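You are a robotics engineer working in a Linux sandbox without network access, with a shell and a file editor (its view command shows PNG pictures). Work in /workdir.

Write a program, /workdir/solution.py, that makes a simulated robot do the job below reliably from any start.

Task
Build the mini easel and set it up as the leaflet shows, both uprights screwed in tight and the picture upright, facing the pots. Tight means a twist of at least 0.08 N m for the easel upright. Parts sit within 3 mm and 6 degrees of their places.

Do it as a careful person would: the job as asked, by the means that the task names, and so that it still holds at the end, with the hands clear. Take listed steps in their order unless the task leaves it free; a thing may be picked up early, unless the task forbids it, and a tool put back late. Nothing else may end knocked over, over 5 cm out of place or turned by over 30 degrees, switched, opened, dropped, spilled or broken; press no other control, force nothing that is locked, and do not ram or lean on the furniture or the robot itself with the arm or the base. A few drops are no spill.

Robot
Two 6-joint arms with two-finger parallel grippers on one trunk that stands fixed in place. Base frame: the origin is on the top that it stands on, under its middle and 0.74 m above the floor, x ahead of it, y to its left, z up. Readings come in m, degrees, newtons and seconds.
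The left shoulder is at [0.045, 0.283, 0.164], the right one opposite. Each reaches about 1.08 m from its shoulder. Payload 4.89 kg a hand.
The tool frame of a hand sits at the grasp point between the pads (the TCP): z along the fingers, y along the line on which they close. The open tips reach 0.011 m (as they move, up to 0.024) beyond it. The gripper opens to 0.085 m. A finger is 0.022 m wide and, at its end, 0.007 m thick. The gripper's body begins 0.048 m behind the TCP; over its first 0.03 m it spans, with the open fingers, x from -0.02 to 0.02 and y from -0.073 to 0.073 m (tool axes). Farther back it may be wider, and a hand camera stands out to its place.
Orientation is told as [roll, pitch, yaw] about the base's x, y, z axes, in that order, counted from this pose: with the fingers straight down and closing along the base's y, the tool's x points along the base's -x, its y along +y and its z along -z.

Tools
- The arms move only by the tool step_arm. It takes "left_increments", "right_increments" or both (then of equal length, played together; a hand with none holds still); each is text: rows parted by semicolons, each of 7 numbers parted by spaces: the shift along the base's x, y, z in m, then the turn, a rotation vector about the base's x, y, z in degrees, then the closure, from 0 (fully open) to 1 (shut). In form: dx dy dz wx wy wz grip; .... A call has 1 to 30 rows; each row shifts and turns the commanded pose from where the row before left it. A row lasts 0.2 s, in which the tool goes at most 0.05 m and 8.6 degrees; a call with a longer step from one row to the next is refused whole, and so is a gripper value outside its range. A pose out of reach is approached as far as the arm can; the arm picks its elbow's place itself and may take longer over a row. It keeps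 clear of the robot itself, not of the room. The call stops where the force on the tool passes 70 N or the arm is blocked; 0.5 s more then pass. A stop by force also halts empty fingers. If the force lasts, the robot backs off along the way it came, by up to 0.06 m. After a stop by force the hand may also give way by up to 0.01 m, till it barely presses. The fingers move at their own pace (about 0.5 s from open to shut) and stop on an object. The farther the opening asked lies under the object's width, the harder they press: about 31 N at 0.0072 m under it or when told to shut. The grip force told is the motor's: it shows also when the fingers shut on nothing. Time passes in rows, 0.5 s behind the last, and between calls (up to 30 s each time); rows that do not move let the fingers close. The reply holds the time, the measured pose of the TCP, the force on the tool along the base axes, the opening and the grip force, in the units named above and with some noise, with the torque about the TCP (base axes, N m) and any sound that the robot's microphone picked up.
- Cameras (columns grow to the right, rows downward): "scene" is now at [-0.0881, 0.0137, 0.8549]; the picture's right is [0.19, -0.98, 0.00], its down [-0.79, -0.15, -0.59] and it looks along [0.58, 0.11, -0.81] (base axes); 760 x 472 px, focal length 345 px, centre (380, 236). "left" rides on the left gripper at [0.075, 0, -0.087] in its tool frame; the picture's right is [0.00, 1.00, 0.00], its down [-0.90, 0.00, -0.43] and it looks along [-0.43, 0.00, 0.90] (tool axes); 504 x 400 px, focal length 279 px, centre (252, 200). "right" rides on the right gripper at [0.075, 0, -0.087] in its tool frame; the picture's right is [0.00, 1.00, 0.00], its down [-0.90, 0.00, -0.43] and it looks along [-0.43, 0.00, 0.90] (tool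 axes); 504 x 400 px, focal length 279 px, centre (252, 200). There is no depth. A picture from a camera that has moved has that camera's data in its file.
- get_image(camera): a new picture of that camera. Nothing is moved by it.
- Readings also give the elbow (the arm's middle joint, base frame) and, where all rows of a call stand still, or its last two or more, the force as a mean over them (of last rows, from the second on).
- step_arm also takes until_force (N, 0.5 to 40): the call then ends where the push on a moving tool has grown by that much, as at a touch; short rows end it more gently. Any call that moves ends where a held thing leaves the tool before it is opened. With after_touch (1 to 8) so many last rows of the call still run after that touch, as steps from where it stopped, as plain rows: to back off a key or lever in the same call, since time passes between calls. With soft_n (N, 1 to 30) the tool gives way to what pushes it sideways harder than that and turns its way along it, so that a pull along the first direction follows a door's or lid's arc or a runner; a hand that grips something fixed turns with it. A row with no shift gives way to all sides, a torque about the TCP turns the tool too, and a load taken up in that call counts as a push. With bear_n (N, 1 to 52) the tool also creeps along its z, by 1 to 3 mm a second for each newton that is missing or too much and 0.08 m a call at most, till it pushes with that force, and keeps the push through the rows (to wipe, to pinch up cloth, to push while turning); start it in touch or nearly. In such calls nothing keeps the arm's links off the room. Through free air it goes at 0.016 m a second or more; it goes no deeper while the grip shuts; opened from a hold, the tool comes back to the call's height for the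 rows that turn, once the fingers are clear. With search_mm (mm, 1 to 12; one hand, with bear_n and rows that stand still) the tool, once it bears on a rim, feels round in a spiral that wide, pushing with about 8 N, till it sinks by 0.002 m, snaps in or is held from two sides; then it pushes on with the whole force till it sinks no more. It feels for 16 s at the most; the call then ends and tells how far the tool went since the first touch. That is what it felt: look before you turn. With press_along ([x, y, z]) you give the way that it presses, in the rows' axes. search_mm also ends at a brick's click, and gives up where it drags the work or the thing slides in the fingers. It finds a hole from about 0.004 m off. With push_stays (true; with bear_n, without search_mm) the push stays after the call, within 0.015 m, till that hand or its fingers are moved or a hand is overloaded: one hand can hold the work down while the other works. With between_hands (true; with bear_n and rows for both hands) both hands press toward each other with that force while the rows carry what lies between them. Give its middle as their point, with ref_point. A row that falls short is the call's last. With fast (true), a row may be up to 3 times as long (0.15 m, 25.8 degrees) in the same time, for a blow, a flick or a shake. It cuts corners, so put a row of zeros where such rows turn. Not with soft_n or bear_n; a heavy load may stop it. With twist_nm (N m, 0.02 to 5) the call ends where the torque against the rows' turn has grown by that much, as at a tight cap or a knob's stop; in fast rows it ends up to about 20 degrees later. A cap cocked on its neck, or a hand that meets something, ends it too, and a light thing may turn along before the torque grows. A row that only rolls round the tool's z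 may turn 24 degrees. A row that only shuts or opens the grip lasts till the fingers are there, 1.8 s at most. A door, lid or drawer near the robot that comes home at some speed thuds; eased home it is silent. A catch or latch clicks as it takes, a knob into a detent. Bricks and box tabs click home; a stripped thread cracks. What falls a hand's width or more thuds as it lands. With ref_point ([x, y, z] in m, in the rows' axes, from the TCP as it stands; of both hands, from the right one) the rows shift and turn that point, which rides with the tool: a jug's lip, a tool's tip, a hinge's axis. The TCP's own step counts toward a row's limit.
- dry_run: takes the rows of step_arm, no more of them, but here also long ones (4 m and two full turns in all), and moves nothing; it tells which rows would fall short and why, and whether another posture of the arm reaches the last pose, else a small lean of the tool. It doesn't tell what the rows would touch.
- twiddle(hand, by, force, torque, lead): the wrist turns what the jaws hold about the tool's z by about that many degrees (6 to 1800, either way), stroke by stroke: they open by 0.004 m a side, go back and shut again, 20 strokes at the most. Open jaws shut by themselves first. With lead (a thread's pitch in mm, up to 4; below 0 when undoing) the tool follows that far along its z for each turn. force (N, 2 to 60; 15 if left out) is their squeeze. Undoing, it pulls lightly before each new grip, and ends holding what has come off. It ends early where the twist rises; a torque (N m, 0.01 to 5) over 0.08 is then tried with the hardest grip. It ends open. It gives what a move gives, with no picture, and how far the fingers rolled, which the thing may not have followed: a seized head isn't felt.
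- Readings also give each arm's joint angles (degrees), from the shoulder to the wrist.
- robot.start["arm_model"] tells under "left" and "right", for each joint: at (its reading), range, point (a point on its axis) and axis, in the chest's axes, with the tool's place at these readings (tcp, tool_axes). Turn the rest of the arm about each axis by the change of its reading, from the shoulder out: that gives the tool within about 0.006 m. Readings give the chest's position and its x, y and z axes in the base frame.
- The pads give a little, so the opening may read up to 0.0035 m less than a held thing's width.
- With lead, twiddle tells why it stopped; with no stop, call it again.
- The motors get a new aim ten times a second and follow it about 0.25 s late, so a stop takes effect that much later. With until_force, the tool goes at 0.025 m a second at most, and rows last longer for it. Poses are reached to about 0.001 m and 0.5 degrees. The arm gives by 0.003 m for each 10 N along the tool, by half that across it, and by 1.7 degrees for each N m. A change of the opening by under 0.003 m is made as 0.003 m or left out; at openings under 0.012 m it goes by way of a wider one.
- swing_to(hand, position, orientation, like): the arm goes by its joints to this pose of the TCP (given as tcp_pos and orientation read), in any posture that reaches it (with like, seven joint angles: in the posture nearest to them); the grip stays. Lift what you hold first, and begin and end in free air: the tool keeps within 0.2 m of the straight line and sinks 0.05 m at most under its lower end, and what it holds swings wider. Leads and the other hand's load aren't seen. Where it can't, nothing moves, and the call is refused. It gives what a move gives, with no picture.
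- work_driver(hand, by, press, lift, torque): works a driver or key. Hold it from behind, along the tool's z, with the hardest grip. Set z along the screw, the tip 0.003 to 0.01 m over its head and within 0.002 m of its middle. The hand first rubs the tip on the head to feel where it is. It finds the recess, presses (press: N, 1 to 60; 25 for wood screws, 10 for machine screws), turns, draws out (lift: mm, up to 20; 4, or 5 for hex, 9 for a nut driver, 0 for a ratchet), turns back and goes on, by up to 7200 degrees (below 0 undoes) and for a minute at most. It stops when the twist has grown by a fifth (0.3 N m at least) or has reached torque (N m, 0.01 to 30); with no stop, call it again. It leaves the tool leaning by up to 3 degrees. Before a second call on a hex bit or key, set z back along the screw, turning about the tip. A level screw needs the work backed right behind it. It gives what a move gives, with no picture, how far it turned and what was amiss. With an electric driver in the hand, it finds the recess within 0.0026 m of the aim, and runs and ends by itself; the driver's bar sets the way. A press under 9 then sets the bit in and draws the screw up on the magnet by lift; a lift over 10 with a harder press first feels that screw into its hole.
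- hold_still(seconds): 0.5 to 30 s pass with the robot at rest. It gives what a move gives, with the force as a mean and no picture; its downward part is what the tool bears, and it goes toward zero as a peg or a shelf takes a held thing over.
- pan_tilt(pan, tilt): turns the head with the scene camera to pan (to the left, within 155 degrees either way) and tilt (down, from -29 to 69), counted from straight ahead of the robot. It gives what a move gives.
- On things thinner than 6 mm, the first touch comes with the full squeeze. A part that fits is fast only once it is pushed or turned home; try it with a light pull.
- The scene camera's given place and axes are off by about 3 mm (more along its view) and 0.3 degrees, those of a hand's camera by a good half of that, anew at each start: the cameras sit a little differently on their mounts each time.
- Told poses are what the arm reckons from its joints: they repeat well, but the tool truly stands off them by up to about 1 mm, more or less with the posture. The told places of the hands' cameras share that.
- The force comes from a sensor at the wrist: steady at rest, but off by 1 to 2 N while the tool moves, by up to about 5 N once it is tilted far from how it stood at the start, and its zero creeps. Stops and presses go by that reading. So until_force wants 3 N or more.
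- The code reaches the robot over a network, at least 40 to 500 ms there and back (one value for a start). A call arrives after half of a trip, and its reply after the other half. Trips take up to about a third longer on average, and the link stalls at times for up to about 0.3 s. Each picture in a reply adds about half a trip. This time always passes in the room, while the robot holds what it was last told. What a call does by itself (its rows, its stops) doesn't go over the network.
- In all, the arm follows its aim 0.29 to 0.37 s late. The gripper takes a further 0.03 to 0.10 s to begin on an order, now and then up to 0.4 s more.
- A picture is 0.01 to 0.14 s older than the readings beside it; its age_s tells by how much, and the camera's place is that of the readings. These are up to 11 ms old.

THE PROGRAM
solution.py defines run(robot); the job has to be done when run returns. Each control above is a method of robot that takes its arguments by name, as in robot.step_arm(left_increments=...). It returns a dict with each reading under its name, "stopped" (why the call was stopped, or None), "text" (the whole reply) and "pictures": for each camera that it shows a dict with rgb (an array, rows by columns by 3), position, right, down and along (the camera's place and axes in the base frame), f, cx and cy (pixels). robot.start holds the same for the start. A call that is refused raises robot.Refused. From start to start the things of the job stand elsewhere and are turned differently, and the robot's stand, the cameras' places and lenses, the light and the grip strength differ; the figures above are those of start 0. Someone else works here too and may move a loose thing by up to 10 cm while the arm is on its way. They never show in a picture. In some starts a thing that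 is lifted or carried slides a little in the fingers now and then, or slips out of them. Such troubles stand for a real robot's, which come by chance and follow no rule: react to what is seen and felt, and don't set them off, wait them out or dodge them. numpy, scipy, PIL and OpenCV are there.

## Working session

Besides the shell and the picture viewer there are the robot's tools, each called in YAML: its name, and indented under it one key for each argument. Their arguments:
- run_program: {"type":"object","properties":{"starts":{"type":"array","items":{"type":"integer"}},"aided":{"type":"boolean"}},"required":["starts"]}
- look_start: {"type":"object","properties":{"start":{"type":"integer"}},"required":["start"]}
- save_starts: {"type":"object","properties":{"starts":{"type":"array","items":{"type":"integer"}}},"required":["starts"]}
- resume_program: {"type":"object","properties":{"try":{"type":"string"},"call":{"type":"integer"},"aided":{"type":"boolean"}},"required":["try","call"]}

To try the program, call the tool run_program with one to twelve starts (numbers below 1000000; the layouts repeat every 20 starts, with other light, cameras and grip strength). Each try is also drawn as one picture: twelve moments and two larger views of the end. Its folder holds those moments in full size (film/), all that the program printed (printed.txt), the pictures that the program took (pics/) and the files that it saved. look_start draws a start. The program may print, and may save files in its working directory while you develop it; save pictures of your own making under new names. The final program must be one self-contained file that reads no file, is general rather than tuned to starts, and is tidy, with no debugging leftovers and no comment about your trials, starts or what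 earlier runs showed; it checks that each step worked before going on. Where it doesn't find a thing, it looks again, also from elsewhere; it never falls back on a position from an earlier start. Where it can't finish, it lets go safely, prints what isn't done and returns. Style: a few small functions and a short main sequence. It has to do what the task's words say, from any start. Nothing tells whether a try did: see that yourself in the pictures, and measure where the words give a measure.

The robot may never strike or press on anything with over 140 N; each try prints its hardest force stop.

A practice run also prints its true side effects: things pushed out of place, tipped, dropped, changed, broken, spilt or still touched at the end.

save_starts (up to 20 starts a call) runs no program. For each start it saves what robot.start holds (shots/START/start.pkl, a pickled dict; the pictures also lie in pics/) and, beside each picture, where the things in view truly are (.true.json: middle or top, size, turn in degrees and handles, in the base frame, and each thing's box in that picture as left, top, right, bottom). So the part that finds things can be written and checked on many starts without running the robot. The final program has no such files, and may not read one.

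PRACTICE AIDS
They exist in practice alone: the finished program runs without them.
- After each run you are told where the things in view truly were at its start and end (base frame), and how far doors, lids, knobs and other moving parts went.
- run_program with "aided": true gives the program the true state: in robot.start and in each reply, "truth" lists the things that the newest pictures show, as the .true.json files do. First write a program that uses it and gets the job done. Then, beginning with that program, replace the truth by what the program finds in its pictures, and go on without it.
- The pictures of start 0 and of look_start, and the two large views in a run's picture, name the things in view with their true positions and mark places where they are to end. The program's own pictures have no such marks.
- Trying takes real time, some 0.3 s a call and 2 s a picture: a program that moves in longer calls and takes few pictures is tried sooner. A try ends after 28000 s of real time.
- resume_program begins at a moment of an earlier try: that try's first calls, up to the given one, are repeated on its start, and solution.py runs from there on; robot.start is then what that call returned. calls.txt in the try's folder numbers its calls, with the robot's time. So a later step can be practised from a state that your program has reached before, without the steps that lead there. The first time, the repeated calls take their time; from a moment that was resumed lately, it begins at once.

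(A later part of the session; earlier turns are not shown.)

```bash
cd /workdir && cat src/e_see.py src/f_bench.py
```

```text
# ---------------------------------------------------------------- seeing

# Colours as log(red / green) and log(blue / green) less the table's, and how far they scatter.
COLOURS = {'table': (0, 0, 0.06), 'wood': (0.19, -0.19, 0.11), 'green': (-0.43, 0, 0.2), 'white': (-0.1, 0.17, 0.1),
           'pink': (0.4, 0.35, 0.22), 'blue': (-0.7, 0.9, 0.55), 'steel': (-0.1, 0.2, 0.12)}
TABLE_GRID = shift(-100, -760, 0) @ np.diag([2.5, 2.5, 1, 1]), (340, 608)


# How far a thing may be off in shift and turn: flat on the table, level at any height, anyhow, in the fingers.
FLAT, LEVEL, LOOSE = (10, 10, 0.3, 0.05, 0.05, 10), (10, 10, 6, 0.05, 0.05, 10), (10, 10, 8, 15, 15, 15)
GRIPPED = (4, 0.5, 3, 0.3, 4, 0.3)


class View:
    """A picture, its camera, and the pixels that the robot itself leaves free."""

    def __init__(self, picture, arms, arm=None, tone=None):
        self.told, self.arm, self.rgb = camera_pose(picture), arm, np.asarray(picture['rgb'], np.float32)
        self.lens = np.array([[picture['f'], 0, picture['cx'] - 0.5], [0, picture['f'], picture['cy'] - 0.5], [0, 0, 1]])
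        logs = np.log(cv2.GaussianBlur(self.rgb, (0, 0), 0.7) + 4)
        self.chroma = logs[..., ::2] - logs[..., 1:2]
        self.free = np.ones(self.rgb.shape[:2], np.uint8)
        bodies = [apply(each.pose, solid.corners) for each in arms for solid in hand_solids(round(np.clip(each.opening, 0, 85)))]
        ball = 1.15 * np.vstack([apply(turn(axis, 90), circle(1, 12)) for axis in (X, Y, Z)])
        bodies += [centre + radius * ball for each in arms if each is not arm for centre, radius in zip(*each.balls(each.pose, False))]
        self.free = self.clear_of(bodies, 4)
        if tone is None:
            table = self.free > self.clear_of([list(product((320, 700), (-490, 490), [0]))])
            tone = np.median(self.chroma[table], axis=0)
        self.tone = tone

    @property
    def camera(self):
        return self.told @ self.arm.mount if self.arm else self.told

    def project(self, points):
        """Pixels and depths of points."""
        local = apply(inv(self.camera), points) @ self.lens.T
        return local[:, :2] / np.maximum(local[:, 2:], 1), local[:, 2]

    def clear_of(self, bodies, margin=0):
        """The free pixels that none of these convex bodies covers."""
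        mask = np.zeros_like(self.free)
        for corners in map(np.array, bodies):
            depth = self.project(corners)[1] - 15
            cuts = [corners[i] + (corners[j] - corners[i]) * depth[i] / (depth[i] - depth[j])
                    for i, j in product(np.flatnonzero(depth > 0), np.flatnonzero(depth <= 0))]
            corners = np.array([*corners[depth > 0], *cuts])
            if len(corners):
                cv2.fillConvexPoly(mask, cv2.convexHull(self.project(corners)[0].round().astype(np.int32)), 1)
        return self.free * (1 - cv2.dilate(mask, np.ones((2 * margin + 1,) * 2, np.uint8)))

    def without(self, things, margin=1):
        return self.clear_of([apply(thing.pose, solid.corners) for thing in things for solid in thing.solids], margin)

    def likeness(self, colour, chroma):
        *centre, scatter = COLOURS[colour]
        return 1 / (1 + (((chroma - self.tone - centre) / scatter) ** 2).sum(-1) ** 2)

    def from_above(self, image, height):
        """An image of this camera, laid on the level plane at that height."""
        frame = inv(self.camera) @ shift(z=height) @ TABLE_GRID[0]
        warp = self.lens @ frame[:3, [1, 0, 3]]
        rows, columns = TABLE_GRID[1]
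        flat = cv2.warpPerspective(image.astype(np.float32), warp, (columns, rows), flags=cv2.WARP_INVERSE_MAP | 1)
        return flat * (warp[2, 0] * np.arange(columns) + warp[2, 1] * np.arange(rows)[:, None] + warp[2, 2] > 0)


def outline(view, thing, things, gap=4):
    """Points on the thing's visible outline and hole rims.

    Each comes with its outward image direction, its colour, whether it is on a rim and whether its own colour lies behind it.
    """
    eye, found = view.camera[:3, 3], []
    loops = [(apply(thing.pose, solid.corners), solid, 1) for solid in thing.solids]
    for x, y, z, radius, facing in thing.holes:
        rim = apply(thing.pose, circle(radius) + (x, y, z))
        if facing * unit(eye - rim[0]) @ thing.pose[:3, 2] > 0.35:
            loops.append((rim, thing.solids[0], -1))
    for corners, solid, sign in loops:
        pixels, depth = view.project(corners)
        order = cv2.convexHull(pixels.astype(np.float32), returnPoints=False)[:, 0]
        a, b = order, np.roll(order, -1)
        lengths = norm(pixels[b] - pixels[a], axis=1) * (np.minimum(depth[a], depth[b]) > 10)
        ends = np.cumsum(lengths)
        at = np.arange(1, ends[-1], max(ends[-1] / 400, gap if sign > 0 else gap / 2))
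        i = np.searchsorted(ends, at)
        share = (1 - (ends[i] - at) / lengths[i]) / depth[b[i]]
        share = share / (share + (ends[i] - at) / lengths[i] / depth[a[i]])
        points = corners[a[i]] + share[:, None] * (corners[b[i]] - corners[a[i]])
        normals = sign * unit(pixels[b[i]] - pixels[a[i]])[:, ::-1] * (1, -1)
        spots = view.project(points)[0].round().astype(int)
        keep = ((spots > 3) & (spots < np.array(view.free.shape[::-1]) - 4)).all(1)
        keep[keep] = view.free[spots[keep, 1], spots[keep, 0]] > 0
        beside = points + np.c_[normals, np.zeros(len(normals))] @ view.camera[:3, :3].T * (0.6 if sign > 0 else 0)
        faint = np.zeros(len(points), bool)
        for other in things:
            for piece in other.solids:
                if piece is not solid or other is not thing:
                    keep &= ~piece.hides(other.pose, eye, beside)
                    if sign > 0 and piece.colour == solid.colour:
                        behind = piece.hides(other.pose, eye, eye + 10 * (beside - eye))
                        keep &= ~behind | (other is not thing)
                        faint |= behind
        found += [(points[i], normals[i], solid.colour, sign < 0, faint[i]) for i in np.flatnonzero(keep)]
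    return [np.array(column) for column in zip(*found)]


def find_edges(view, pixels, normals, colours, reach):
    """Along each normal, the offset of the likeliest border of that colour, and how clear it is."""
    offsets = np.arange(-reach - 3, reach + 3.1, 0.5)
    line = pixels[:, None] + offsets[:, None] * normals[:, None]
    sideways = normals[:, None, ::-1] * (1, -1)
    sample = lambda image, at: cv2.remap(image, at.astype(np.float32), None, cv2.INTER_LINEAR, borderMode=cv2.BORDER_REPLICATE)
    rgb = np.mean([sample(view.rgb, line + k * sideways) for k in (-1.2, 0, 1.2)], axis=0)
    opponent = rgb @ np.array([[2, -2, 0], [0, -2, 2], [0.33, 0.33, 0.33]]).T / (rgb.mean((1, 2), keepdims=True) + 30)
    slope = norm(opponent[:, 4:] - opponent[:, :-4], axis=-1)[:, 2:-2]
    chroma, like = sample(view.chroma, line), np.zeros(line.shape[:2])
    for colour in set(colours):
        like[colours == colour] = view.likeness(colour, chroma[colours == colour])
    inner, outer = like[:, :-8], like[:, 8:]
    clear = np.sqrt(slope) * (0.15 + inner) * (1 - 0.6 * outer) * (sample(view.free, line) > 0)[:, 4:-4]
    peaks = (slope[:, 1:-1] >= slope[:, 2:]) & (slope[:, 1:-1] > slope[:, :-2])
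    offsets = offsets[5:-5]
    best = (clear[:, 1:-1] * peaks * np.exp(-0.5 * (offsets / reach) ** 2)).argmax(1)
    rows = np.arange(len(best))
    before, peak, after = (slope[rows, best + k] for k in range(3))
    fine = 0.25 * (before - after) / np.minimum(before - 2 * peak + after, -1e-6)
    return offsets[best] + fine.clip(-0.3, 0.3), clear[rows, best + 1] * peaks[rows, best] * (peak > 0.05)


def fit(group, views, things, spread, reach=12, pivot=None, calibrate=False):
    """Moves a rigid group of things until its outline lies on the pictures' edges.

    spread: how far it may be off, in the pivot's frame; reach: how far, in mm, edges are sought at first;
    calibrate: also corrects the camera's mount.
    Returns the share of the outline, and of the hole rims, that is confirmed.
    """
    start, moved, arm = [thing.pose for thing in group], np.zeros(12), views[0].arm
    pivot = shift(*group[0].centre()) if pivot is None else pivot
    mount = as_step(arm.mount) if calibrate else np.zeros(6)
    stiffness = 1 / np.r_[spread, np.array([2, 2, 2, 0.2, 0.2, 0.2]) * (1 if calibrate else 1e-3)] ** 2
    near = [thing for thing in things if thing not in group and None not in thing.colours] + group
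    for stage in (1, 0.7, 0.45, 0.3, 0.15, 0.05, 0):
        rows = []
        for view, thing in product(views, group):
            seen = outline(view, thing, near)
            if seen:
                points, normals, colours, rims, faint = seen
                pixels, depth = view.project(points)
                scale = view.lens[0, 0] / depth
                offsets, clear = find_edges(view, pixels, normals, colours, round(2.5 + stage * reach * scale.mean()))
                local = np.c_[normals, -((pixels - view.lens[:2, 2]) * normals).sum(1) / view.lens[0, 0]] * scale[:, None]
                push, lever = local @ view.camera[:3, :3].T @ pivot[:3, :3], apply(inv(pivot), points) - moved[:3]
                own = np.cross(apply(inv(view.camera), points), local)
                slopes = np.c_[push, np.radians(np.cross(lever, push)), -local, -np.radians(own)]
                slack = 0.6 + (0.4 if view.arm else 4) * scale + 0.5 * stage * reach * scale
                rows.append((slopes, offsets, np.minimum(clear / 0.3, 1), slack, rims, faint))
        if not rows:
            return 0, 0
        slopes, misses, weights, slack, rims, faint = map(np.concatenate, zip(*rows))
        step = np.zeros(12)
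        for width in (2, 1, 0.7, 0.5):
            trust = weights * (1 - 0.6 * faint) / (1 + ((misses - slopes @ step) / (width * slack)) ** 2) ** 2 / (2 * slack) ** 2
            step = np.linalg.solve(slopes.T * trust @ slopes + np.diag(stiffness),
                                   slopes.T * trust @ misses - stiffness * (moved + np.r_[np.zeros(6), mount]))
        moved += step
        for thing, first in zip(group, start):
            thing.pose = pivot @ nudge(moved[:6]) @ inv(pivot) @ first
        if calibrate:
            arm.mount = nudge(mount + moved[6:])
    confirmed = (np.abs(misses - slopes @ step) < slack) & (weights > 0.25)
    return confirmed.sum() / max((confirmed | ~faint).sum(), 25), confirmed[rims].sum() / max(rims.sum(), 10)


def mark_seen(thing, views):
    """How plainly the pictures show a grey or blue spot where the thing has its mark (0.5 if they cannot tell)."""
    scores = []
    for view in views if thing.mark else ():
        point = apply(thing.pose, [thing.mark])
        pixel, depth = view.project(point)
        column, row = pixel[0].round().astype(int)
        size = int(5 * view.lens[0, 0] / max(depth[0], 50))
        patch = np.s_[max(row - size, 0):row + size + 1, max(column - size, 0):column + size + 1]
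        if (size > 1 and min(row, column) > 0 and view.free[patch].sum() == (2 * size + 1) ** 2
                and not thing.solids[0].hides(thing.pose, view.camera[:3, 3], point)[0]):
            red, chroma = view.rgb[patch][..., 0] + 4, view.chroma[patch] - view.tone
            warmth = red * (1 - 0.6 * np.exp(chroma[..., 1] - chroma[..., 0]))
            scores.append(np.clip(1 - warmth.min() / (0.4 * np.median(red)), 0, 1))
    return np.mean(scores) if scores else 0.5


def spot(thing, rest, views, things, edge):
    """Where on the table the pictures show the colour and the footprint of the thing, resting that way.

    Yields up to three poses, the likeliest first, each with its match (1 at best).
    """
    alike = [other for other in things if other.colours & (thing.colours | {'white'})]
    corners = apply(rest, thing.corners)
    low, high = apply(rest, thing.solids[0].corners)[:, 2].min(), apply(rest, thing.solids[0].corners)[:, 2].max()
    votes, seen = 0, 0
    for view in views:
        free = view.without(alike)
        vote = np.max([view.likeness(colour, view.chroma) for colour in thing.colours - {'steel'}], axis=0) * free
        for height in low + (high - low) * np.array([0.2, 0.55, 0.9]):
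            votes, seen = votes + view.from_above(vote, height), seen + view.from_above(free, height)
    evidence, poses, matches = votes / np.maximum(seen, 2), [], []
    first = int((edge - TABLE_GRID[0][1, 3]) / 2.5)
    evidence[:, :max(first, 0)] = evidence[:, first + 480:] = evidence[328:] = 0
    middle = (corners.min(0) + corners.max(0)) * (0.5, 0.5, 0)
    size = int(norm((corners - middle)[:, :2], axis=1).max() / 2.5) + 8
    standing = thing.solids[0].is_round and abs(rest[2, 2]) > 0.9
    for yaw in [0] if standing else np.arange(0, 180, min(10, 180 / size)):
        poses.append(turn(Z, yaw) @ shift(*-middle) @ rest)
        cells = (apply(poses[-1], thing.corners)[:, 1::-1] / 2.5 + size).round().astype(np.int32)
        inside = cv2.fillConvexPoly(np.zeros((2 * size + 1,) * 2, np.uint8), cv2.convexHull(cells), 1)
        around = cv2.dilate(inside, np.ones((13, 13), np.uint8)) - cv2.dilate(inside, np.ones((3, 3), np.uint8))
        matches.append(cv2.filter2D(evidence, -1, inside / inside.sum() - 0.6 * around / around.sum(), borderType=0))
    matches = np.array(matches)
    for _ in range(3):
        best, row, column = np.unravel_index(matches.argmax(), matches.shape)
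        if matches[best, row, column] > 0.3:
            yield shift(*apply(TABLE_GRID[0], [(row, column, 0)])[0]) @ poses[best], matches[best, row, column]
        matches[:, max(row - 16, 0):row + 17, max(column - 16, 0):column + 17] = 0


def refine(thing, views, things, spreads, reach):
    """Fits the thing either way round, freer only where that fits better. Returns its confirmed share and a score."""
    tries, first = [], thing.pose
    turns = [0] if thing.solids[0].is_round and abs(first[2, 2]) > 0.7 else [0, 180]
    for start in [thing.turned(turn(Z, yaw)) for yaw in turns]:
        for freedom, spread in enumerate(spreads):
            thing.pose = start
            if spread is not LOOSE:
                thing.pose = thing.levelled()
            support, rims = fit([thing], views, things, spread, reach)
            tries.append((support + rims / 2 + mark_seen(thing, views) - 0.06 * freedom, support, thing.pose))
    score, support, thing.pose = max(tries, key=lambda tried: tried[0])
    return support, score


def table_edge(view):
    """The y of the right edge of the table, which is 1200 mm long and lighter than the floor."""
    green, like = view.rgb[..., 1], view.likeness('table', view.chroma)
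    light = green > 0.7 * np.median(view.from_above(green, 0)[170:310, 150:450])
    votes = view.from_above((light * (0.3 + (like > 0.1)) - 0.5) * view.free, 0)[10:320].sum(0)
    return apply(TABLE_GRID[0], [(0, np.convolve(votes, np.ones(480), 'valid').argmax(), 0)])[0, 1]


# ---------------------------------------------------------------- finding things

class Bench:
    """The two arms, and all that is known of the table."""

    def __init__(self, robot):
        self.robot, self.arms = robot, (Arm(robot, 'left'), Arm(robot, 'right'))
        self.arms[0].other, self.arms[1].other = self.arms[::-1]
        self.parts, self.leaflet, self.fixtures = make_parts(), make_leaflet(), []
        self.base, self.tones = self.parts['base'], {}
        self.seats = {}   # the parts that are built in, with their poses on the base

    def things(self, *but):
        return [thing for thing in (self.leaflet, *self.parts.values(), *self.fixtures)
                if thing.pose is not None and thing not in but]

    def loose(self):
        held = [arm.held for arm in self.arms]
        return [thing for thing in (self.leaflet, *self.parts.values()) if thing not in self.seats and thing not in held]

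    def holder(self, part):
        return next((arm for arm in self.arms if arm.held is part), None)

    def picture(self, arm=None):
        name = arm.name if arm else 'scene'
        view = View(self.robot.get_image(camera=name)['pictures'][name], self.arms, arm, self.tones.get(name))
        self.tones[name] = view.tone
        return view

    def go(self, arm, goals, margin=10):
        """Takes the arm to the first of these poses that has room and a free way, and tells whether there was one."""
        load = apply(arm.hold, arm.held.skin) if arm.held else None
        for goal in goals:
            if arm.room(goal, self.things(arm.held), load=load)[0] > margin and arm.travel(goal, self.things()):
                return True
        return False

    def park(self, arm):
        """Takes the arm to a high place on its own side, from where it overlooks that half of the table."""
        if not np.allclose(arm.pose, arm.home, atol=0.05):
            if self.go(arm, [viewpoint((x, arm.side * y, 0), 470, 0, 12) for y in (330, 260, 190) for x in (480, 430)]):
                arm.home = arm.pose

    def reach(self, arm, goals, margin=10):
        """Like go, with the other arm out of the way first."""
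        self.park(arm.other)
        if not self.go(arm, goals, margin):
            raise NoRoom('the %s arm has no free way' % arm.name)

    def reseat(self):
        for part, seat in self.seats.items():
            part.pose = None if self.base.pose is None else self.base.pose @ seat

    def search(self, thing, views):
        """Finds a thing anywhere on the table, or leaves its pose None."""
        best, spreads = (0, None), [FLAT] if thing in (self.base, self.leaflet) else [LEVEL, LOOSE]
        for thing.pose, match in (found for rest in thing.rests for found in spot(thing, rest, views, self.things(thing), self.edge)):
            support, score = refine(thing, views, self.things(), spreads, 12 + thing.radius / 20)
            if support > 0.6 and score + match > best[0]:
                best = score + match, thing.pose
            if support > 0.8 and match > 0.5:
                break
        thing.pose = best[1]

    def update(self, views, things):
        """Forgets those of the things that are not where they were, and searches for all that are missing."""
        for thing in things:
            if thing.pose is not None and fit([thing], views, self.things(), FLAT, 4)[0] < 0.55:
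                thing.pose = None
        self.reseat()
        for thing in things:
            if thing.pose is None:
                self.search(thing, views)
                self.reseat()

    def survey(self, *wanted):
        """Looks over the table, and from other places as long as something is missing."""
        for arm in self.arms:
            self.park(arm)
        views = [self.picture(arm) for arm in (*self.arms, None)]
        self.update(views, self.loose())
        for (x, y), arm in product([(500, 100), (320, 350), (560, 480), (640, 200)], self.arms):
            if any(thing.pose is None for thing in self.loose()):
                self.park(arm.other)
                if self.go(arm, [viewpoint((x, arm.side * y, 0), 440, yaw, 12) for yaw in (0, 60, -60, 120, -120)]):
                    views = views[-5:] + [self.picture(arm), self.picture()]
                    self.update(views, [thing for thing in self.loose() if thing.pose is None])
        for thing in wanted:
            if thing.pose is None:
                raise Trouble('the %s is nowhere to be seen' % thing.name)

    def look(self, arm, thing, count):
        """Close pictures of a thing, from well apart directions."""
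        centre, points, views = thing.centre(), apply(thing.pose, thing.skin[::5]), []
        tools = np.array([viewpoint(centre, distance + thing.radius, yaw, tilt)
                          for distance in (150, 230) for yaw in range(0, 360, 30) for tilt in (-15, 40)])
        tools = tools[arm.room(tools, self.things(), beside=arm.other.home) > 20]
        if not len(tools):
            raise NoRoom('the %s arm cannot get a view of the %s' % (arm.name, thing.name))
        rays = (tools @ arm.eye)[:, :3, 3] - centre
        worth = [arm.sight(tool, points, self.things(thing)) for tool in tools] - norm(rays, axis=1) / 400
        rolls = arm_balls(arm.side, tools)[2]
        for _ in range(count):
            effort = np.abs(rolls - arm_balls(arm.side, arm.pose[None])[2]) + angle(tools[:, :3, 2], arm.pose[:3, 2])
            self.reach(arm, tools[np.argsort(effort / 500 - worth)[:8]])
            views.append(self.picture(arm))
            worth += np.minimum(angle(rays, views[-1].camera[:3, 3] - centre), 40) / 40
        return views

    def measure(self, arm, part):
        """Measures a loose part from close by."""
        views = self.look(arm, part, 2)
        refine(part, views, self.things(), [LEVEL, LOOSE], 8)
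        if refine(part, views, self.things(), [LEVEL, LOOSE], 2)[0] < 0.7:
            part.pose = None
            raise Trouble('the %s is not where it was' % part.name)
        part.pose = shift(z=max(0, -apply(part.pose, part.corners)[:, 2].min())) @ part.pose

    def measure_easel(self, views):
        group = [self.base] + [part for part in self.seats if 'upright' in part.name]
        for reach in (6, 2):
            support = fit(group, views, self.things(*[arm.held for arm in self.arms]), FLAT, reach)[0]
            self.reseat()
        if support < 0.6:
            raise Trouble('the easel is not where it was')

    def measure_hold(self, arm, again=False):
        """Measures how the held thing sits in the fingers. Returns the picture, with that thing masked out."""
        view, thing, pivot = self.picture(arm), arm.held, arm.pose @ shift(z=10)
        support = fit([thing], [view], self.things(), np.array(GRIPPED) / 8, 2, pivot)[0] if again else 0
        for reach in (6, 2) if support < 0.8 else ():
            support = fit([thing], [view], self.things(), GRIPPED, reach, pivot)[0]
        if support < 0.6:
            raise BadHold('the %s has moved in the fingers' % thing.name)
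        arm.hold, view.free = inv(arm.pose) @ thing.pose, view.without([thing], 4)
        return view

    def calibrate(self, arm):
        """Corrects the camera's mount by pictures of the base from three sides."""
        views = []
        for yaw in (90, -90, 170 * arm.side):
            self.reach(arm, [viewpoint(self.base.centre(), distance, yaw + off) for off in (0, 25, -25) for distance in (280, 340)])
            views.append(self.picture(arm))
        refine(self.base, views, self.things(), [FLAT], 8)
        if fit([self.base], views, self.things(), FLAT, 4, calibrate=True)[0] < 0.7:
            arm.mount = SAME
            raise Trouble('the base is not where it was')

    def take_stock(self):
        """The first look: the leaflet and the table's edge, then all the parts and their boards."""
        view = self.picture()
        self.fixtures, self.edge = make_room(), table_edge(view)
        for fixture in self.fixtures:
            fixture.pose = shift(y=self.edge)
        self.update([view], [self.leaflet, self.base, self.parts['canvas']])
        self.survey(self.leaflet, self.base)
        for name, board in make_boards().items():
            if self.parts[name].pose is not None:
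                marker = self.parts[name].pose
                board.pose = shift(*marker[:2, 3], -board.corners[:, 2].min()) @ turn(Z, heading(marker))
                self.fixtures.append(board)
```

```bash
cd /workdir && cat src/g_handle.py src/h_main.py src/x_debug.py; cat mk.sh mk2.sh lg.sh
```

```text
# ---------------------------------------------------------------- handling things

LIFT, UNFIT = 70 * Z, -50


def ease(bench, arm, part, tools, way, opening, beside=None):
    """For each tool pose, how well the arm can come in from that far along the way (-inf where it cannot)."""
    steps = np.array([shift(*way * share) for share in np.linspace(0, 1, int(norm(way) / 30) + 2)])
    beside = arm.other.home if beside is None else beside
    room = arm.room(steps[:, None] @ tools, bench.things(part), opening, beside=beside, snug=True)
    room = room.reshape(len(steps), -1).min(0)
    strain = 0.04 * angle(tools[:, :3, 2], -Z) + 0.01 * np.abs(arm_balls(arm.side, tools)[2])
    return np.where(room > 0, np.minimum(room, 18) - strain, -np.inf)


def placings(bench, arm, part, hold, width):
    """The tool poses that put the part, held so, in its place, and how well each goes."""
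    place, height = STEPS[part.name]
    tools = bench.base.pose @ shift(*place) @ part.twins @ inv(hold)
    return tools, ease(bench, arm, part, tools, (height + 30) * Z, width + 14)


def holds(bench, part):
    """Each arm with each grasp and its width, and how well the part can be built in so (UNFIT if not at all)."""
    return [(arm, tool, width, -rank / 2 + (0 if 'upright' in part.name else
                                            max(placings(bench, arm, part, inv(tool), width)[1].max(), 2 * UNFIT)))
            for arm, (rank, (tool, width)) in product(bench.arms, enumerate(part.grasps))]


def picks(bench, part, where, choices):
    """The ways to take the part from that pose, the best first, as (score, arm, grasp, width, opening)."""
    found = []
    for (arm, tool, width, placing), spare in product(choices, (18, 10)):
        scores = ease(bench, arm, part, where @ part.twins @ tool, LIFT, width + spare)
        if scores.max() > -np.inf:
            score = placing + scores.max() + spare / 2 + arm.side * np.clip(where[1, 3] / 50, -4, 4)
            found.append((score, arm, part.twins[scores.argmax()] @ tool, width, width + spare))
    return sorted(found, key=lambda pick: -pick[0])


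def close_in(bench, arm, thing, tool, width, way, spread):
    """From the start of the way in: has a last look at the thing, feels its way to it and grips it."""
    view, start = bench.picture(arm), arm.pose
    for reach in (5, 2):
        support = fit([thing], [view], bench.things(), spread, reach)[0]
    if support < 0.6:
        raise Trouble('the %s has moved' % thing.name)
    goal = thing.pose @ tool
    arm.line(shift(*way * 0.7) @ goal)
    arm.play(np.concatenate([glide(arm.pose, shift(*unit(way) * 12) @ goal), glide(shift(*unit(way) * 12) @ goal, goal, pace=3)]),
             until_force=6)
    if norm(arm.pose[:3, 3] - goal[:3, 3]) < 4 and arm.take(thing, width):
        return
    arm.fingers(width + 18)
    arm.line(start, 15)
    raise Trouble('the fingers missed the %s' % thing.name)


def fetch(bench, part):
    """Measures a loose part, or a like one that is better placed, and picks it up."""
    if part.pose is None:
        bench.survey(part)
    choices = holds(bench, part)
    alike = [other for other in bench.loose() if other.solids is part.solids and other.pose is not None]
    best = max(alike, key=lambda other: max([pick[0] for pick in picks(bench, other, other.pose, choices)], default=-np.inf))
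    part.pose, best.pose = best.pose, part.pose
    bench.measure(bench.arms[int(part.centre()[1] < 0)], part)
    for _, arm, tool, width, arm.width in picks(bench, part, part.pose, choices)[:8]:
        bench.park(arm.other)
        if bench.go(arm, [shift(*LIFT) @ part.pose @ tool], 0):
            close_in(bench, arm, part, tool, width, LIFT, FLAT)
            arm.line(shift(*LIFT) @ arm.pose, 15)
            return
    raise NoRoom('no grasp of the %s has room' % part.name)


def aim(bench, arm, part, twin):
    """Brings the held part over its place and measures both. Returns the tool pose that puts it home."""
    place, height = STEPS[part.name]

    def home():
        return bench.base.pose @ shift(*place) @ twin @ inv(arm.hold)

    def blur(tool):
        """How badly the base shows from there, and how much of the part has the base behind it."""
        base, eye = bench.base, (tool @ arm.eye)[:3, 3]
        behind = base.solids[0].hides(base.pose, eye, eye + 10 * (apply(tool @ arm.hold, part.skin) - eye))
        top = apply(base.pose, base.skin[base.skin[:, 2] == BASE_TOP][::4] + Z)
        return round(behind.mean() - arm.sight(tool, top, bench.things()), 1)

    aside = [shift(*step + (height + rise) * Z) @ home() for rise in (50, 120) for step in (*circle(110, 8), *circle(170, 8))]
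    bench.reach(arm, sorted(aside, key=blur))
    views = [bench.measure_hold(arm)]
    bench.measure_easel(views)
    bench.reach(arm, [shift(z=height + 16) @ home()], 0)
    views.append(bench.measure_hold(arm, again=True))
    bench.measure_easel(views)
    return home()


def lower(arm, home, height):
    """Lowers the held part until it meets something, gently at both ends. Returns how far it is from home."""
    for level, pace in ((height - 10, 3), (8, 20), (-3, 2)):
        if level < arm.pose[2, 3] - home[2, 3] - 3 and arm.line(shift(z=level) @ home, pace, until_force=8):
            break
    return arm.pose[2, 3] - home[2, 3]


def build_in(bench, arm, part):
    """Puts the held part in its place and lets go."""
    height = STEPS[part.name][1]
    scores = placings(bench, arm, part, arm.hold, arm.opening)[1]
    if scores.max() == -np.inf:
        raise BadHold('the %s cannot be built in as it is held' % part.name)
    twin = part.twins[scores.argmax()]
    home = aim(bench, arm, part, twin)
    for offset in [0 * X, *circle(1.5, 4)]:
        arm.settle(shift(*offset + (height + 6) * Z) @ home)
        if lower(arm, shift(*offset) @ home, height) < 4.5:
            arm.release()
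            arm.line(shift(z=height + 40) @ home, 20)
            return
        arm.line(shift(*offset + (height + 6) * Z) @ home, 15)
    arm.line(shift(z=height + 30) @ home, 15)
    raise Trouble('the %s does not go home' % part.name)


def hand_over(bench, giver, rod):
    """Passes a rod from the hand that has it by its middle to the other, which takes it by its top."""
    taker, along = giver.other, unit(np.array([0, -giver.side, 1]))
    tool, width = grasp((0, 0, ROD_LENGTH - 33), 16)
    for x, y, z in product((580, 520, 640), (80, 0), (370, 420)):
        offer = axes((0, -giver.side, -1), along, (x, giver.side * y, z))
        scores = ease(bench, taker, rod, offer @ giver.hold @ rod.twins @ tool, 60 * along, 36, beside=offer)
        if scores.max() > 5 and bench.go(giver, [offer]):
            break
    else:
        raise NoRoom('the hands have no room to meet')
    bench.measure_hold(giver)
    tool, taker.width = rod.twins[scores.argmax()] @ tool, 36
    if not bench.go(taker, [shift(*60 * along) @ rod.pose @ tool]):
        raise NoRoom('the hands have no room to meet')
    close_in(bench, taker, rod, tool, width, 60 * along, (3, 3, 3, 0.3, 0.3, 0.3))
    giver.release(24)
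    giver.line(giver.pose @ shift(z=-70), 20)


def touch(arm, home):
    """Sets the stud down from over this pose, and returns the height at which the tool comes to rest."""
    arm.settle(shift(z=STUD_LENGTH + 4) @ home)
    arm.line(home, 1.5, until_force=4)
    arm.play([arm.pose] * 4, bear_n=4)
    return arm.pose[2, 3]


def find_socket(bench, arm, home):
    """Feels for the socket, into which the stud sinks deeper than on the wood beside it."""
    surface = touch(arm, shift(*-10 * bench.base.pose[:3, 1]) @ home)
    for offset in [0 * X, *circle(1.5, 5), *circle(3, 8)]:
        arm.line(shift(z=9) @ arm.pose, 10)
        if touch(arm, shift(*offset) @ home) < surface - 0.8:
            return True
    arm.line(shift(z=40) @ arm.pose, 10)
    return False


def screw_in(bench, arm, rod):
    """Screws the rod, held by its top, into its socket until it is tight."""
    tools, scores = placings(bench, arm, rod, arm.hold, 16)
    miss = np.abs(arm_balls(arm.side, tools)[2] + 120)
    if scores[miss.argmin()] == -np.inf:
        raise NoRoom('the %s arm has no room over the socket' % arm.name)
    home = aim(bench, arm, rod, rod.twins[miss.argmin()])
    if not find_socket(bench, arm, home):
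        raise Trouble('the %s does not find its socket' % rod.name)
    arm.play([arm.pose @ turn(Z, 8 * row) for row in range(1, 31)], bear_n=4)
    arm.held, arm.width = None, 30
    for _ in range(3):
        reply = arm.call('twiddle', hand=arm.name, by=1080, lead=PITCH, torque=0.12)
        tight = 'twist' in str(reply['stopped'])
        if tight:
            break
    else:
        arm.take(rod, 16)
    arm.line(shift(z=60) @ arm.pose, 15)
    if not tight:
        raise Trouble('the %s does not get tight' % rod.name)


def confirm(bench, arm, part):
    """Looks whether the part sits in its place, and counts it as built in if so."""
    seat = shift(*STEPS[part.name][0])
    part.pose = bench.base.pose @ seat
    views = bench.look(arm, part, 1)
    support = fit([part], views, bench.things(), (2, 2, 2, 1, 1, 1), 3)[0]
    if support < 0.5:
        part.pose = None
        raise Trouble('the %s is not in its place' % part.name)
    bench.seats[part] = seat
    bench.reseat()


def install(bench, part):
    """One step of the leaflet, from wherever the part is now."""
    if not bench.holder(part):
        fetch(bench, part)
    arm = bench.holder(part)
    if 'upright' not in part.name:
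        build_in(bench, arm, part)
    else:
        if abs(arm.hold[2, 2]) < 0.7:
            hand_over(bench, arm, part)
        arm = bench.holder(part)
        screw_in(bench, arm, part)
    confirm(bench, arm, part)


def free_places(bench, part):
    """Poses in which the part could rest on the bare table, from the middle outward."""
    spots = [np.array([x, y, 0]) for x in range(360, 660, 35) for y in np.arange(80, 1130, 35) + bench.edge]
    for rest, place in product(part.rests, sorted(spots, key=lambda spot: norm(spot - (550, part.centre()[1] / 2, 0)))):
        middle = apply(rest, [part.middle])[0] * (1, 1, 0) + apply(rest, part.corners)[:, 2].min() * Z
        yaws = [0] if len(part.twins) > 2 and rest[2, 2] > 0.9 else range(0, 360, 30)
        poses = np.array([shift(*place) @ turn(Z, yaw) @ shift(*-middle) @ rest for yaw in yaws])
        points = apply(poses, part.skin)
        on_table = (points[..., 0].max(1) < 690) & (np.abs(points[..., 1] - bench.edge - 600).max(1) < 570)
        yield from poses[on_table & (gaps(points, 0, bench.things(part), table=False).min(1) > 15)]


def set_down(bench, arm):
    """Stands what the arm holds on a free spot, if possible on one from where it can be taken and built in."""
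    part, options = arm.held, []
    choices = [choice for choice in holds(bench, part) if choice[3] > UNFIT]
    for place in free_places(bench, part):
        tools = place @ part.twins @ inv(arm.hold)
        tools = tools[tools[:, 2, 2] < -0.3]
        scores = ease(bench, arm, part, tools, LIFT, arm.opening + 14) if len(tools) else np.zeros(1)
        if scores.max() > 0:
            later = [pick[0] for pick in picks(bench, part, place, choices)]
            options.append((min(scores.max(), 8) + max(later, default=UNFIT) - len(options) / 3, tools[scores.argmax()]))
            if len(options) > (8 if later else 60):
                break
    bench.reach(arm, [shift(*LIFT) @ tool for _, tool in sorted(options, key=lambda option: -option[0])], 0)
    lower(arm, shift(*-LIFT) @ arm.pose, 15)
    arm.release()
    arm.line(shift(*LIFT) @ arm.pose, 20)


def slide_leaflet(bench, goal):
    """Takes the leaflet's stand by its upper edge and slides it over the table to the goal."""
    leaflet, best = bench.leaflet, (0, None)
    for arm in bench.arms:
        bench.park(arm)
    bench.update([bench.picture()], [leaflet])
    stations = glide(leaflet.pose, goal, pace=30)
    for arm, (tool, width) in product(bench.arms, leaflet.grasps):
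        way = -60 * (leaflet.pose @ tool)[:3, 2]
        scores = [ease(bench, arm, leaflet, (frame @ tool)[None], way, 40)[0] for frame in (leaflet.pose, goal)]
        for frame in (leaflet.pose, stations[len(stations) // 2], goal):
            ghost = copy(leaflet)
            ghost.pose = frame
            links, sizes = arm_balls(arm.side, (frame @ tool)[None])[:2]
            scores.append(3 * gaps(links, sizes, [ghost]).min())
        if min(scores) - abs(tool[0, 3]) / 50 > best[0]:
            best = min(scores) - abs(tool[0, 3]) / 50, (arm, tool, width, way)
    if best[1] is None:
        raise NoRoom('the leaflet cannot be taken hold of')
    arm, tool, width, way = best[1]
    arm.width = 40
    bench.reach(arm, [shift(*way) @ leaflet.pose @ tool], 0)
    close_in(bench, arm, leaflet, tool, width, way, FLAT)
    arm.line(goal @ inv(arm.hold), 10)
    arm.release(36)
    arm.line(arm.pose @ shift(z=-60), 15)
    bench.park(arm)


# ---------------------------------------------------------------- the job

def persist(bench, step, *arguments, tries=7):
    """Does a step, and after a mishap takes a new look at the table and tries again."""
    trouble = None
    for attempt in range(tries):
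        try:
            if trouble:
                bench.survey(bench.base)
                if isinstance(trouble, BadHold) or attempt % 3 == 0:
                    empty_hands(bench)
            return step(*arguments)
        except Trouble as mishap:
            trouble = mishap
            print('%s: %s' % (step.__name__, trouble))
    raise trouble


def empty_hands(bench):
    for arm in bench.arms:
        if arm.held:
            set_down(bench, arm)


def cramped(bench):
    """Whether the leaflet keeps an arm from reaching out over its side of the table."""
    return any(arm.room(shift(520, arm.side * 450, 100) @ DOWN, [bench.leaflet])[0] < 0 for arm in bench.arms)


def build(bench):
    """Follows the leaflet, which is slid out of the arms' way meanwhile if need be."""
    leaflet_place, moved = bench.leaflet.pose, cramped(bench)
    if moved:
        persist(bench, slide_leaflet, bench, shift(max(leaflet_place[0, 3], 200)) @ turn(Z, 90))
    try:
        for arm in bench.arms:
            persist(bench, bench.calibrate, arm)
        for name in STEPS:
            persist(bench, install, bench, bench.parts[name])
    finally:
        persist(bench, empty_hands, bench)
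        if moved:
            persist(bench, slide_leaflet, bench, leaflet_place)
        for arm in bench.arms:
            persist(bench, bench.park, arm)


def run(robot):
    bench = Bench(robot)
    try:
        persist(bench, bench.take_stock)
        build(bench)
        print('The easel is built.')
    except Trouble as trouble:
        missing = [name for name in STEPS if bench.parts[name] not in bench.seats]
        print('Gave up, because %s. Not in place: %s.' % (trouble, ', '.join(missing) or 'the leaflet or the hands'))


# ================================================================ development wrapper
import pickle, sys, time, traceback
_log = open('log.txt', 'w'); _events = []; _state = {'n': 0, 't': 0, 'truth': [], 'bench': None}
np.set_printoptions(precision=1, suppress=True, linewidth=200)
def _say(*a): _log.write('%3d %6.1f ' % (_state['n'], _state['t']) + ' '.join(map(str, a)) + '\n'); _log.flush()
def _show(T): return 'None' if T is None else '(%.1f %.1f %.1f) y%.1f l%.1f' % (*T[:3, 3], heading(T), angle(T[:3, 2], Z))
class _Robot:
    def __init__(s, r): s.r, s.start, s.Refused = r, r.start, r.Refused
    def __getattr__(s, name):
        def call(**k):
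            _state['n'] += 1
            try: rep = getattr(s.r, name)(**k)
            except s.Refused as e: _say('REFUSED', name, e); raise
            _state['t'] = rep.get('time', _state['t'])
            if name == 'get_image': _state['truth'] = rep.get('truth') or []; _say('pic', k['camera']); return rep
            a = k.get('hand') or ('left' if 'left_increments' in k else 'right' if 'right_increments' in k else None)
            extra = [l for l in rep['text'].split('\n') if not l.startswith(('time', 'left_', 'right_', 'chest', 'head pan', 'left joints', 'right joints'))]
            f = sys._getframe(1); chain = []
            while f and len(chain) < 7: chain.append(f.f_code.co_name); f = f.f_back
            who = '<'.join(c for c in chain if c not in ('call', 'play', 'persist', 'run', '_run', 'install', 'go', 'wrapped', 'travel', 'reach'))[:34]
            extra = [l for l in extra if not l.startswith('stopped in row')] + (['STOP ' + rep['stopped'][:60]] if rep.get('stopped') else [])
            for h in ([a] if a else ['left', 'right']):
                _say(name[:4], h[0], who, len(k.get(h + '_increments', '').split(';')), {q: v for q, v in k.items() if 'incr' not in q and q != 'hand'} or '',
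                     1000 * np.array(rep[h + '_tcp_pos']), np.array(rep[h + '_orientation']), 'F', np.array(rep[h + '_wrist_force']), 'op %.1f' % (1000 * rep[h + '_opening']), ' | '.join(extra).replace('; the commanded pose is now the measured one', '')[:200])
            return rep
        return call
def _snapshot():
    b = _state['bench']
    return {t.name + ('' if t.name != 'board' else str(i)): t.pose for i, t in enumerate(b.things())}
_fit = fit
def fit(group, views, things, spread, reach=12, pivot=None, calibrate=False):
    before = group[0].pose
    r = _fit(group, views, things, spread, reach, pivot, calibrate)
    t = group[0]; key = {'canvas': 'posy'}.get(t.name, t.name.split()[0])
    near = [1000 * np.array(u['centre']) for u in _state['truth'] if key in u['name'] and 'board' not in u['name']]
    err = min((t.centre() - c for c in near), key=norm) if near else ''
    who = sys._getframe(1).f_code.co_name
    if who != 'refine': _say('  fit', who, t.name, [v.key for v in views], '%.2f %.2f' % r, _show(t.pose), 'moved', between(before, t.pose), 'err', err, as_step(views[0].arm.mount) if calibrate else '')
    _events.append(dict(n=_state['n'], who=who, name=t.name, views=[v.key for v in views], before=before, after=t.pose, r=r, poses=_snapshot(), mounts=[a.mount for a in _state['bench'].arms], spread=spread, reach=reach, pivot=pivot))
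    return r
_refine = refine
def refine(thing, views, things, spreads, reach):
    r = _refine(thing, views, things, spreads, reach); key = {'canvas': 'posy'}.get(thing.name, thing.name.split()[0])
    near = [1000 * np.array(u['centre']) for u in _state['truth'] if key in u['name'] and 'board' not in u['name']]
    _say('  refine', thing.name, [v.key for v in views], '%.2f %.2f' % r, _show(thing.pose), 'mark %.2f' % mark_seen(thing, views), 'err', min((thing.centre() - c for c in near), key=norm) if near else '')
    _events.append(dict(n=_state['n'], who='refined', name=thing.name, views=[v.key for v in views], after=thing.pose, r=r, poses=_snapshot(), mounts=[a.mount for a in _state['bench'].arms]))
    return r
_spot = spot
def spot(thing, rest, *a):
    for r in _spot(thing, rest, *a): _say('  spot', thing.name, '%.2f' % r[1], _show(r[0])); yield r
_picture = Bench.picture; _views = {}
def _pic(self, arm=None):
    _state['bench'] = self
    v = _picture(self, arm); v.key = '%03d_%s' % (_state['n'], arm.name if arm else 'scene')
    _views[v.key] = dict(tools=[a.pose for a in self.arms], openings=[a.opening for a in self.arms], tone=v.tone, held=[a.held and a.held.name for a in self.arms], poses=_snapshot())
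    return v
Bench.picture = _pic
_init = Trouble.__init__
def _trouble(self, *a): _say('TROUBLE', *a); _init(self, *a)
Trouble.__init__ = _trouble
_run = run
def run(robot):
    t0 = time.process_time()
    try: _run(_Robot(robot))
    except Exception: traceback.print_exc(file=_log); _log.flush(); print('CRASH', traceback.format_exc()[-300:])
    pickle.dump((_events, _views), open('events.pkl', 'wb'))
    print('calls', _state['n'], 'time', _state['t'], 'cpu %.0f' % (time.process_time() - t0))
#!/bin/bash
cd /workdir; ./lib.sh; if [ "$1" = final ]; then cp lib.py solution.py; else cat lib.py src/x_debug.py $1 > solution.py; fi; python -m py_compile solution.py
#!/bin/bash
# mock on the given layouts (default all), two at a time
cd /workdir; ./lib.sh; L=${@:-$(seq 0 19)}; rm -f view/m_*.txt
echo $L | tr ' ' '\n' | OMP_NUM_THREADS=1 OPENBLAS_NUM_THREADS=1 xargs -P2 -I{} sh -c 'python3 mock.py $MOCK {} > view/m_{}.txt 2>&1'
for n in $L; do uniq -c view/m_$n.txt | sed 's/^ *1 //' | cut -c1-220; done
#!/bin/bash
# lg.sh run start [from [to]]
f=$(printf "/workdir/runs/%03d_start%s/log.txt" $1 $2)
awk -v a=${3:-0} -v b=${4:-99999} '($1+0>=a && $1+0<=b) || !($1 ~ /^[0-9]+$/)' $f | grep -v -e ' spot ' -e 'fit update' -e ' pic ' | sed -e 's/  */ /g' -e 's/\[ /[/g' | cut -c1-${W:-200}
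```

```bash
cd /workdir && cat mock.py; cat st.py; cat ov.py; ls runs | tail -20; df -h /workdir | tail -1
```

```text
"""kinematic mock: perception replaced by the truth"""
import sys,time,traceback
from dv2 import *
NAMES={'posy':'canvas','clamp':'clamp','crest':'crest','beaker':'beaker','tub':'tub','collar':'collar','ledge':'ledge','upright':'upright','base':'base'}
LEAF=pickle.load(open('view/leaf.pkl','rb'))
def true_poses(n,P):
    out={'leaflet':LEAF[n][0]};cnt={}
    for t in layout(n):
        k=[v for a,v in NAMES.items() if a in t['name'] and 'board' not in t['name']]
        if not k: continue
        k=k[0]
        if k in('collar','upright'): cnt[k]=cnt.get(k,0)+1; k+=' %d'%cnt[k]
        R=turn(Z,t['yaw']) if 'upright' not in k else turn(Z,t['yaw']+90)@turn(Y,90)
        if t['tilt']>60 and 'upright' not in k: R=R@turn(Y,90)
        c=1000*np.array(t['centre'])
        if k=='clamp' and t['tilt']<12 and c[2]<13: R=R@turn(X,-9); c[2]=9.5
        out[k]=shift(*c)@R@shift(*-P[k].middle)
    return out
class Mock:
    class Refused(Exception): pass
    def __init__(s,n):
        s.start=pickle.load(open(f'shots/{n}/start.pkl','rb')); s.st=dict(s.start); s.t=0; s.n=0; s.calls=0; s.w=0; s.pull=0
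    def step_arm(s,**kw):
        s.calls+=1
        for a in ('left','right'):
            if a+'_increments' in kw:
                for row in kw[a+'_increments'].split(';'):
                    r=np.array(row.split(),float); assert norm(r[:3])<=0.05 and norm(r[3:6])<=8.6,r
                    s.st[a+'_tcp_pos']=np.array(s.st[a+'_tcp_pos'])+r[:3]
                    s.st[a+'_orientation']=(Rotation.from_rotvec(r[3:6],degrees=True)*Rotation.from_euler('xyz',s.st[a+'_orientation'],degrees=True)).as_euler('xyz',degrees=True); s.t+=max(0.2,norm(r[:3])/0.025*('until_force' in kw))
                    s.st[a+'_opening']=0.085*(1-r[6]) if r[6]<1 else s.w/1000
        s.pull=-5 if 'bear_n' in kw or s.pull==-5 and len(kw)==1 else 0
        s.t+=0.8; s.st['stopped']=None; return dict(s.st)
    def hold_still(s,seconds): s.t+=seconds; return dict(s.st,left_wrist_force=[0,0,s.pull],right_wrist_force=[0,0,s.pull])
    def twiddle(s,**k): s.t+=90; s.pull=0; s.st[k['hand']+'_opening']=0.025; return dict(s.st,stopped='the twist')
class V:
    def __init__(s,arm): s.camera=arm.pose@arm.eye if arm else SAME
    def without(s,*a): pass
def go(n,verbose=False):
    m=Mock(n); T=true_poses(n,make_parts()); t0=time.time(); notes=[]
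    def picture(s,arm=None): m.n+=1; m.t+=0.4; return V(arm)
    def search(s,thing,views): thing.pose=T.get(thing.name)
    S.Bench.picture=picture; S.Bench.search=search; S.fit=lambda *a,**k:(1,1); S.refine=lambda *a,**k:(1,1); S.table_edge=lambda v:LEAF[n][1]
    S.find_socket=lambda b,a,h:(a.line(h),True)[1]
    if 'nomove' in sys.argv: S.cramped=lambda b:False
    def take(s,thing,width):
        m.w=width; z=s.pose[:3,2]; notes.append('%s:%s%d'%(thing.name[:4],s.name[0],angle(z,-Z))); return TAKE(s,thing,width)
    S.Arm.take=take
    try: S.run(m)
    except Exception: traceback.print_exc()
    print('==',n,'t %d pics %d calls %d cpu %d'%(m.t,m.n,m.calls,time.time()-t0),' '.join(notes),flush=True)
TAKE=S.Arm.take
if __name__=='__main__':
    for n in sys.argv[1:]:
        if n.isdigit(): go(int(n))
"""a Bench in the state of a logged event"""
from ov import *
import mock
def state(run,n=None):
    r=rundir(run); ev,views=pickle.load(open(r+'/events.pkl','rb'))
    e=[e for e in ev if n is None or e['n']<=n][-1]
    b=Bench(mock.Mock(int(run.split('.')[1])%20)); P=e['poses']
    for k,t in b.parts.items(): t.pose=P.get(k)
    b.leaflet.pose=P['leaflet']; b.edge=P['post'][1,3]; b.fixtures=make_room()
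    for f in b.fixtures: f.pose=P['post']
    for t,k in zip(make_boards().values(),[k for k in P if 'board' in k]): t.pose=P[k]; b.fixtures.append(t)
    for a in b.arms: a.pose=a.home=viewpoint((480,a.side*330,0),470,0,12)
    return b,r,views,e
def why(bench,arm,part,tool,way,opening):
    steps=np.array([shift(*way*s) for s in np.linspace(0,1,int(norm(way)/30)+2)]); tools=steps@tool
    r={t.name:arm.room(tools,[t],opening,beside=shift(0,-arm.side*900,600)@DOWN,snug=True).min() for t in bench.things(part)}
    r['none']=arm.room(tools,[],opening,beside=arm.other.home,snug=True).min()-0.01
    k=sorted(r,key=r.get)[:2]; return ' '.join('%s %.0f'%(a,r[a]) for a in k)
def explain(bench,part):
    print(part.name,show(part.pose))
    for arm in bench.arms:
        for tool,width in part.grasps:
            pk=part.pose@part.twins@tool
            rp=[arm.room(np.array([shift(*LIFT*s) for s in np.linspace(0,1,4)])@t,bench.things(part),width+10,beside=arm.other.home,snug=True).min() for t in pk]
            print(arm.name,'tilt %.0f'%angle(tool[:3,2],-Z),'| pick',why(bench,arm,part,pk[np.argmax(rp)],LIFT,width+10))
"""ov.py run:n[:name] ...  overlays of the last fit made at call n"""
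import sys
from dv2 import *
def world(poses):
    P=make_parts(); P['leaflet']=make_leaflet()
    for k,t in P.items(): t.pose=poses.get(k)
    return P
def rundir(r): return r if '/' in r else glob.glob('runs/%03d_start%s'%(int(r.split('.')[0]),r.split('.')[1]))[0]
def view_of(r,key,views,mounts,cover=False):
    d=views[key]; arms=[FakeArm('left'),FakeArm('right')]
    for a,t,o,m in zip(arms,d['tools'],d['openings'],mounts): a.pose,a.opening,a.mount=t,o,m
    arm={'left':arms[0],'right':arms[1]}.get(key.split('_')[1])
    files=[f for f in sorted(glob.glob(r+'/pics/*.png'),key=lambda f:int(f.split('/')[-1].split('_')[0])) if not f.split('/')[-1].startswith('000_')]
    files=files[len(files)-len(views):]; f=files[list(views).index(key)]; assert f.endswith(key.split('_')[1]+'.png'),(f,key)
    v=View(pic(f),arms,arm,d['tone']); v.key=r.split('start')[1]+' '+key; v.info=d; return v
def crop(view,things,th,size=300):
    px=view.project(apply(th.pose,th.corners))[0].clip(0,view.free.shape[::-1]); c=(px.min(0)+px.max(0))/2; h=(px.max(0)-px.min(0)).max()/2+25
    sc=max(1,min(8,round(size/h)))
    im=draw(view,things,sc,True,True,[th]); im=np.pad(im,((1500,1500),(1500,1500),(0,0))); x,y=(c*sc+1500).astype(int); k=int(h*sc)
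    im=cv2.resize(im[y-k:y+k,x-k:x+k],(2*size,2*size),interpolation=cv2.INTER_AREA); cv2.putText(im,view.key+' '+th.name,(5,18),0,0.6,(0,255,255),1); return im
if __name__=='__main__':
    L=[]; zoom='-z' in sys.argv; every='-a' in sys.argv
    for a in [a for a in sys.argv[1:] if a[0]!='-']:
        r,n,*name=a.split(':'); r=rundir(r); ev,views=pickle.load(open(r+'/events.pkl','rb'))
        es=[e for e in ev if e['n']==int(n) and (not name or name[0] in e['name'])]
        e=es[-1] if es else dict(views=[k for k in views if int(k.split('_')[0])==int(n)],name=None,mounts=[SAME,SAME])
        P=world(e['poses'] if es else views[e['views'][0]]['poses'])
        for k in e['views'][-3:]:
            v=view_of(r,k,views,e['mounts']); T=list(P.values())
            L.append(crop(v,T,P[e['name']],250) if zoom else draw(v,T,1.5 if 'scene' not in k else 1,True,True,None if every or not es else [P[e['name']]]))
    grid(L,min(len(L),3 if zoom else 2))
016_start13
016_start4
017_start13
018_start0
018_start13
018_start4
019_start0
019_start5
020_start20
020_start21
020_start22
020_start23
020_start25
020_start26
020_start27
020_start28
020_start29
020_start30
020_start33
020_start38
/dev/vda        252G  2.5G   79G   4% /
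```

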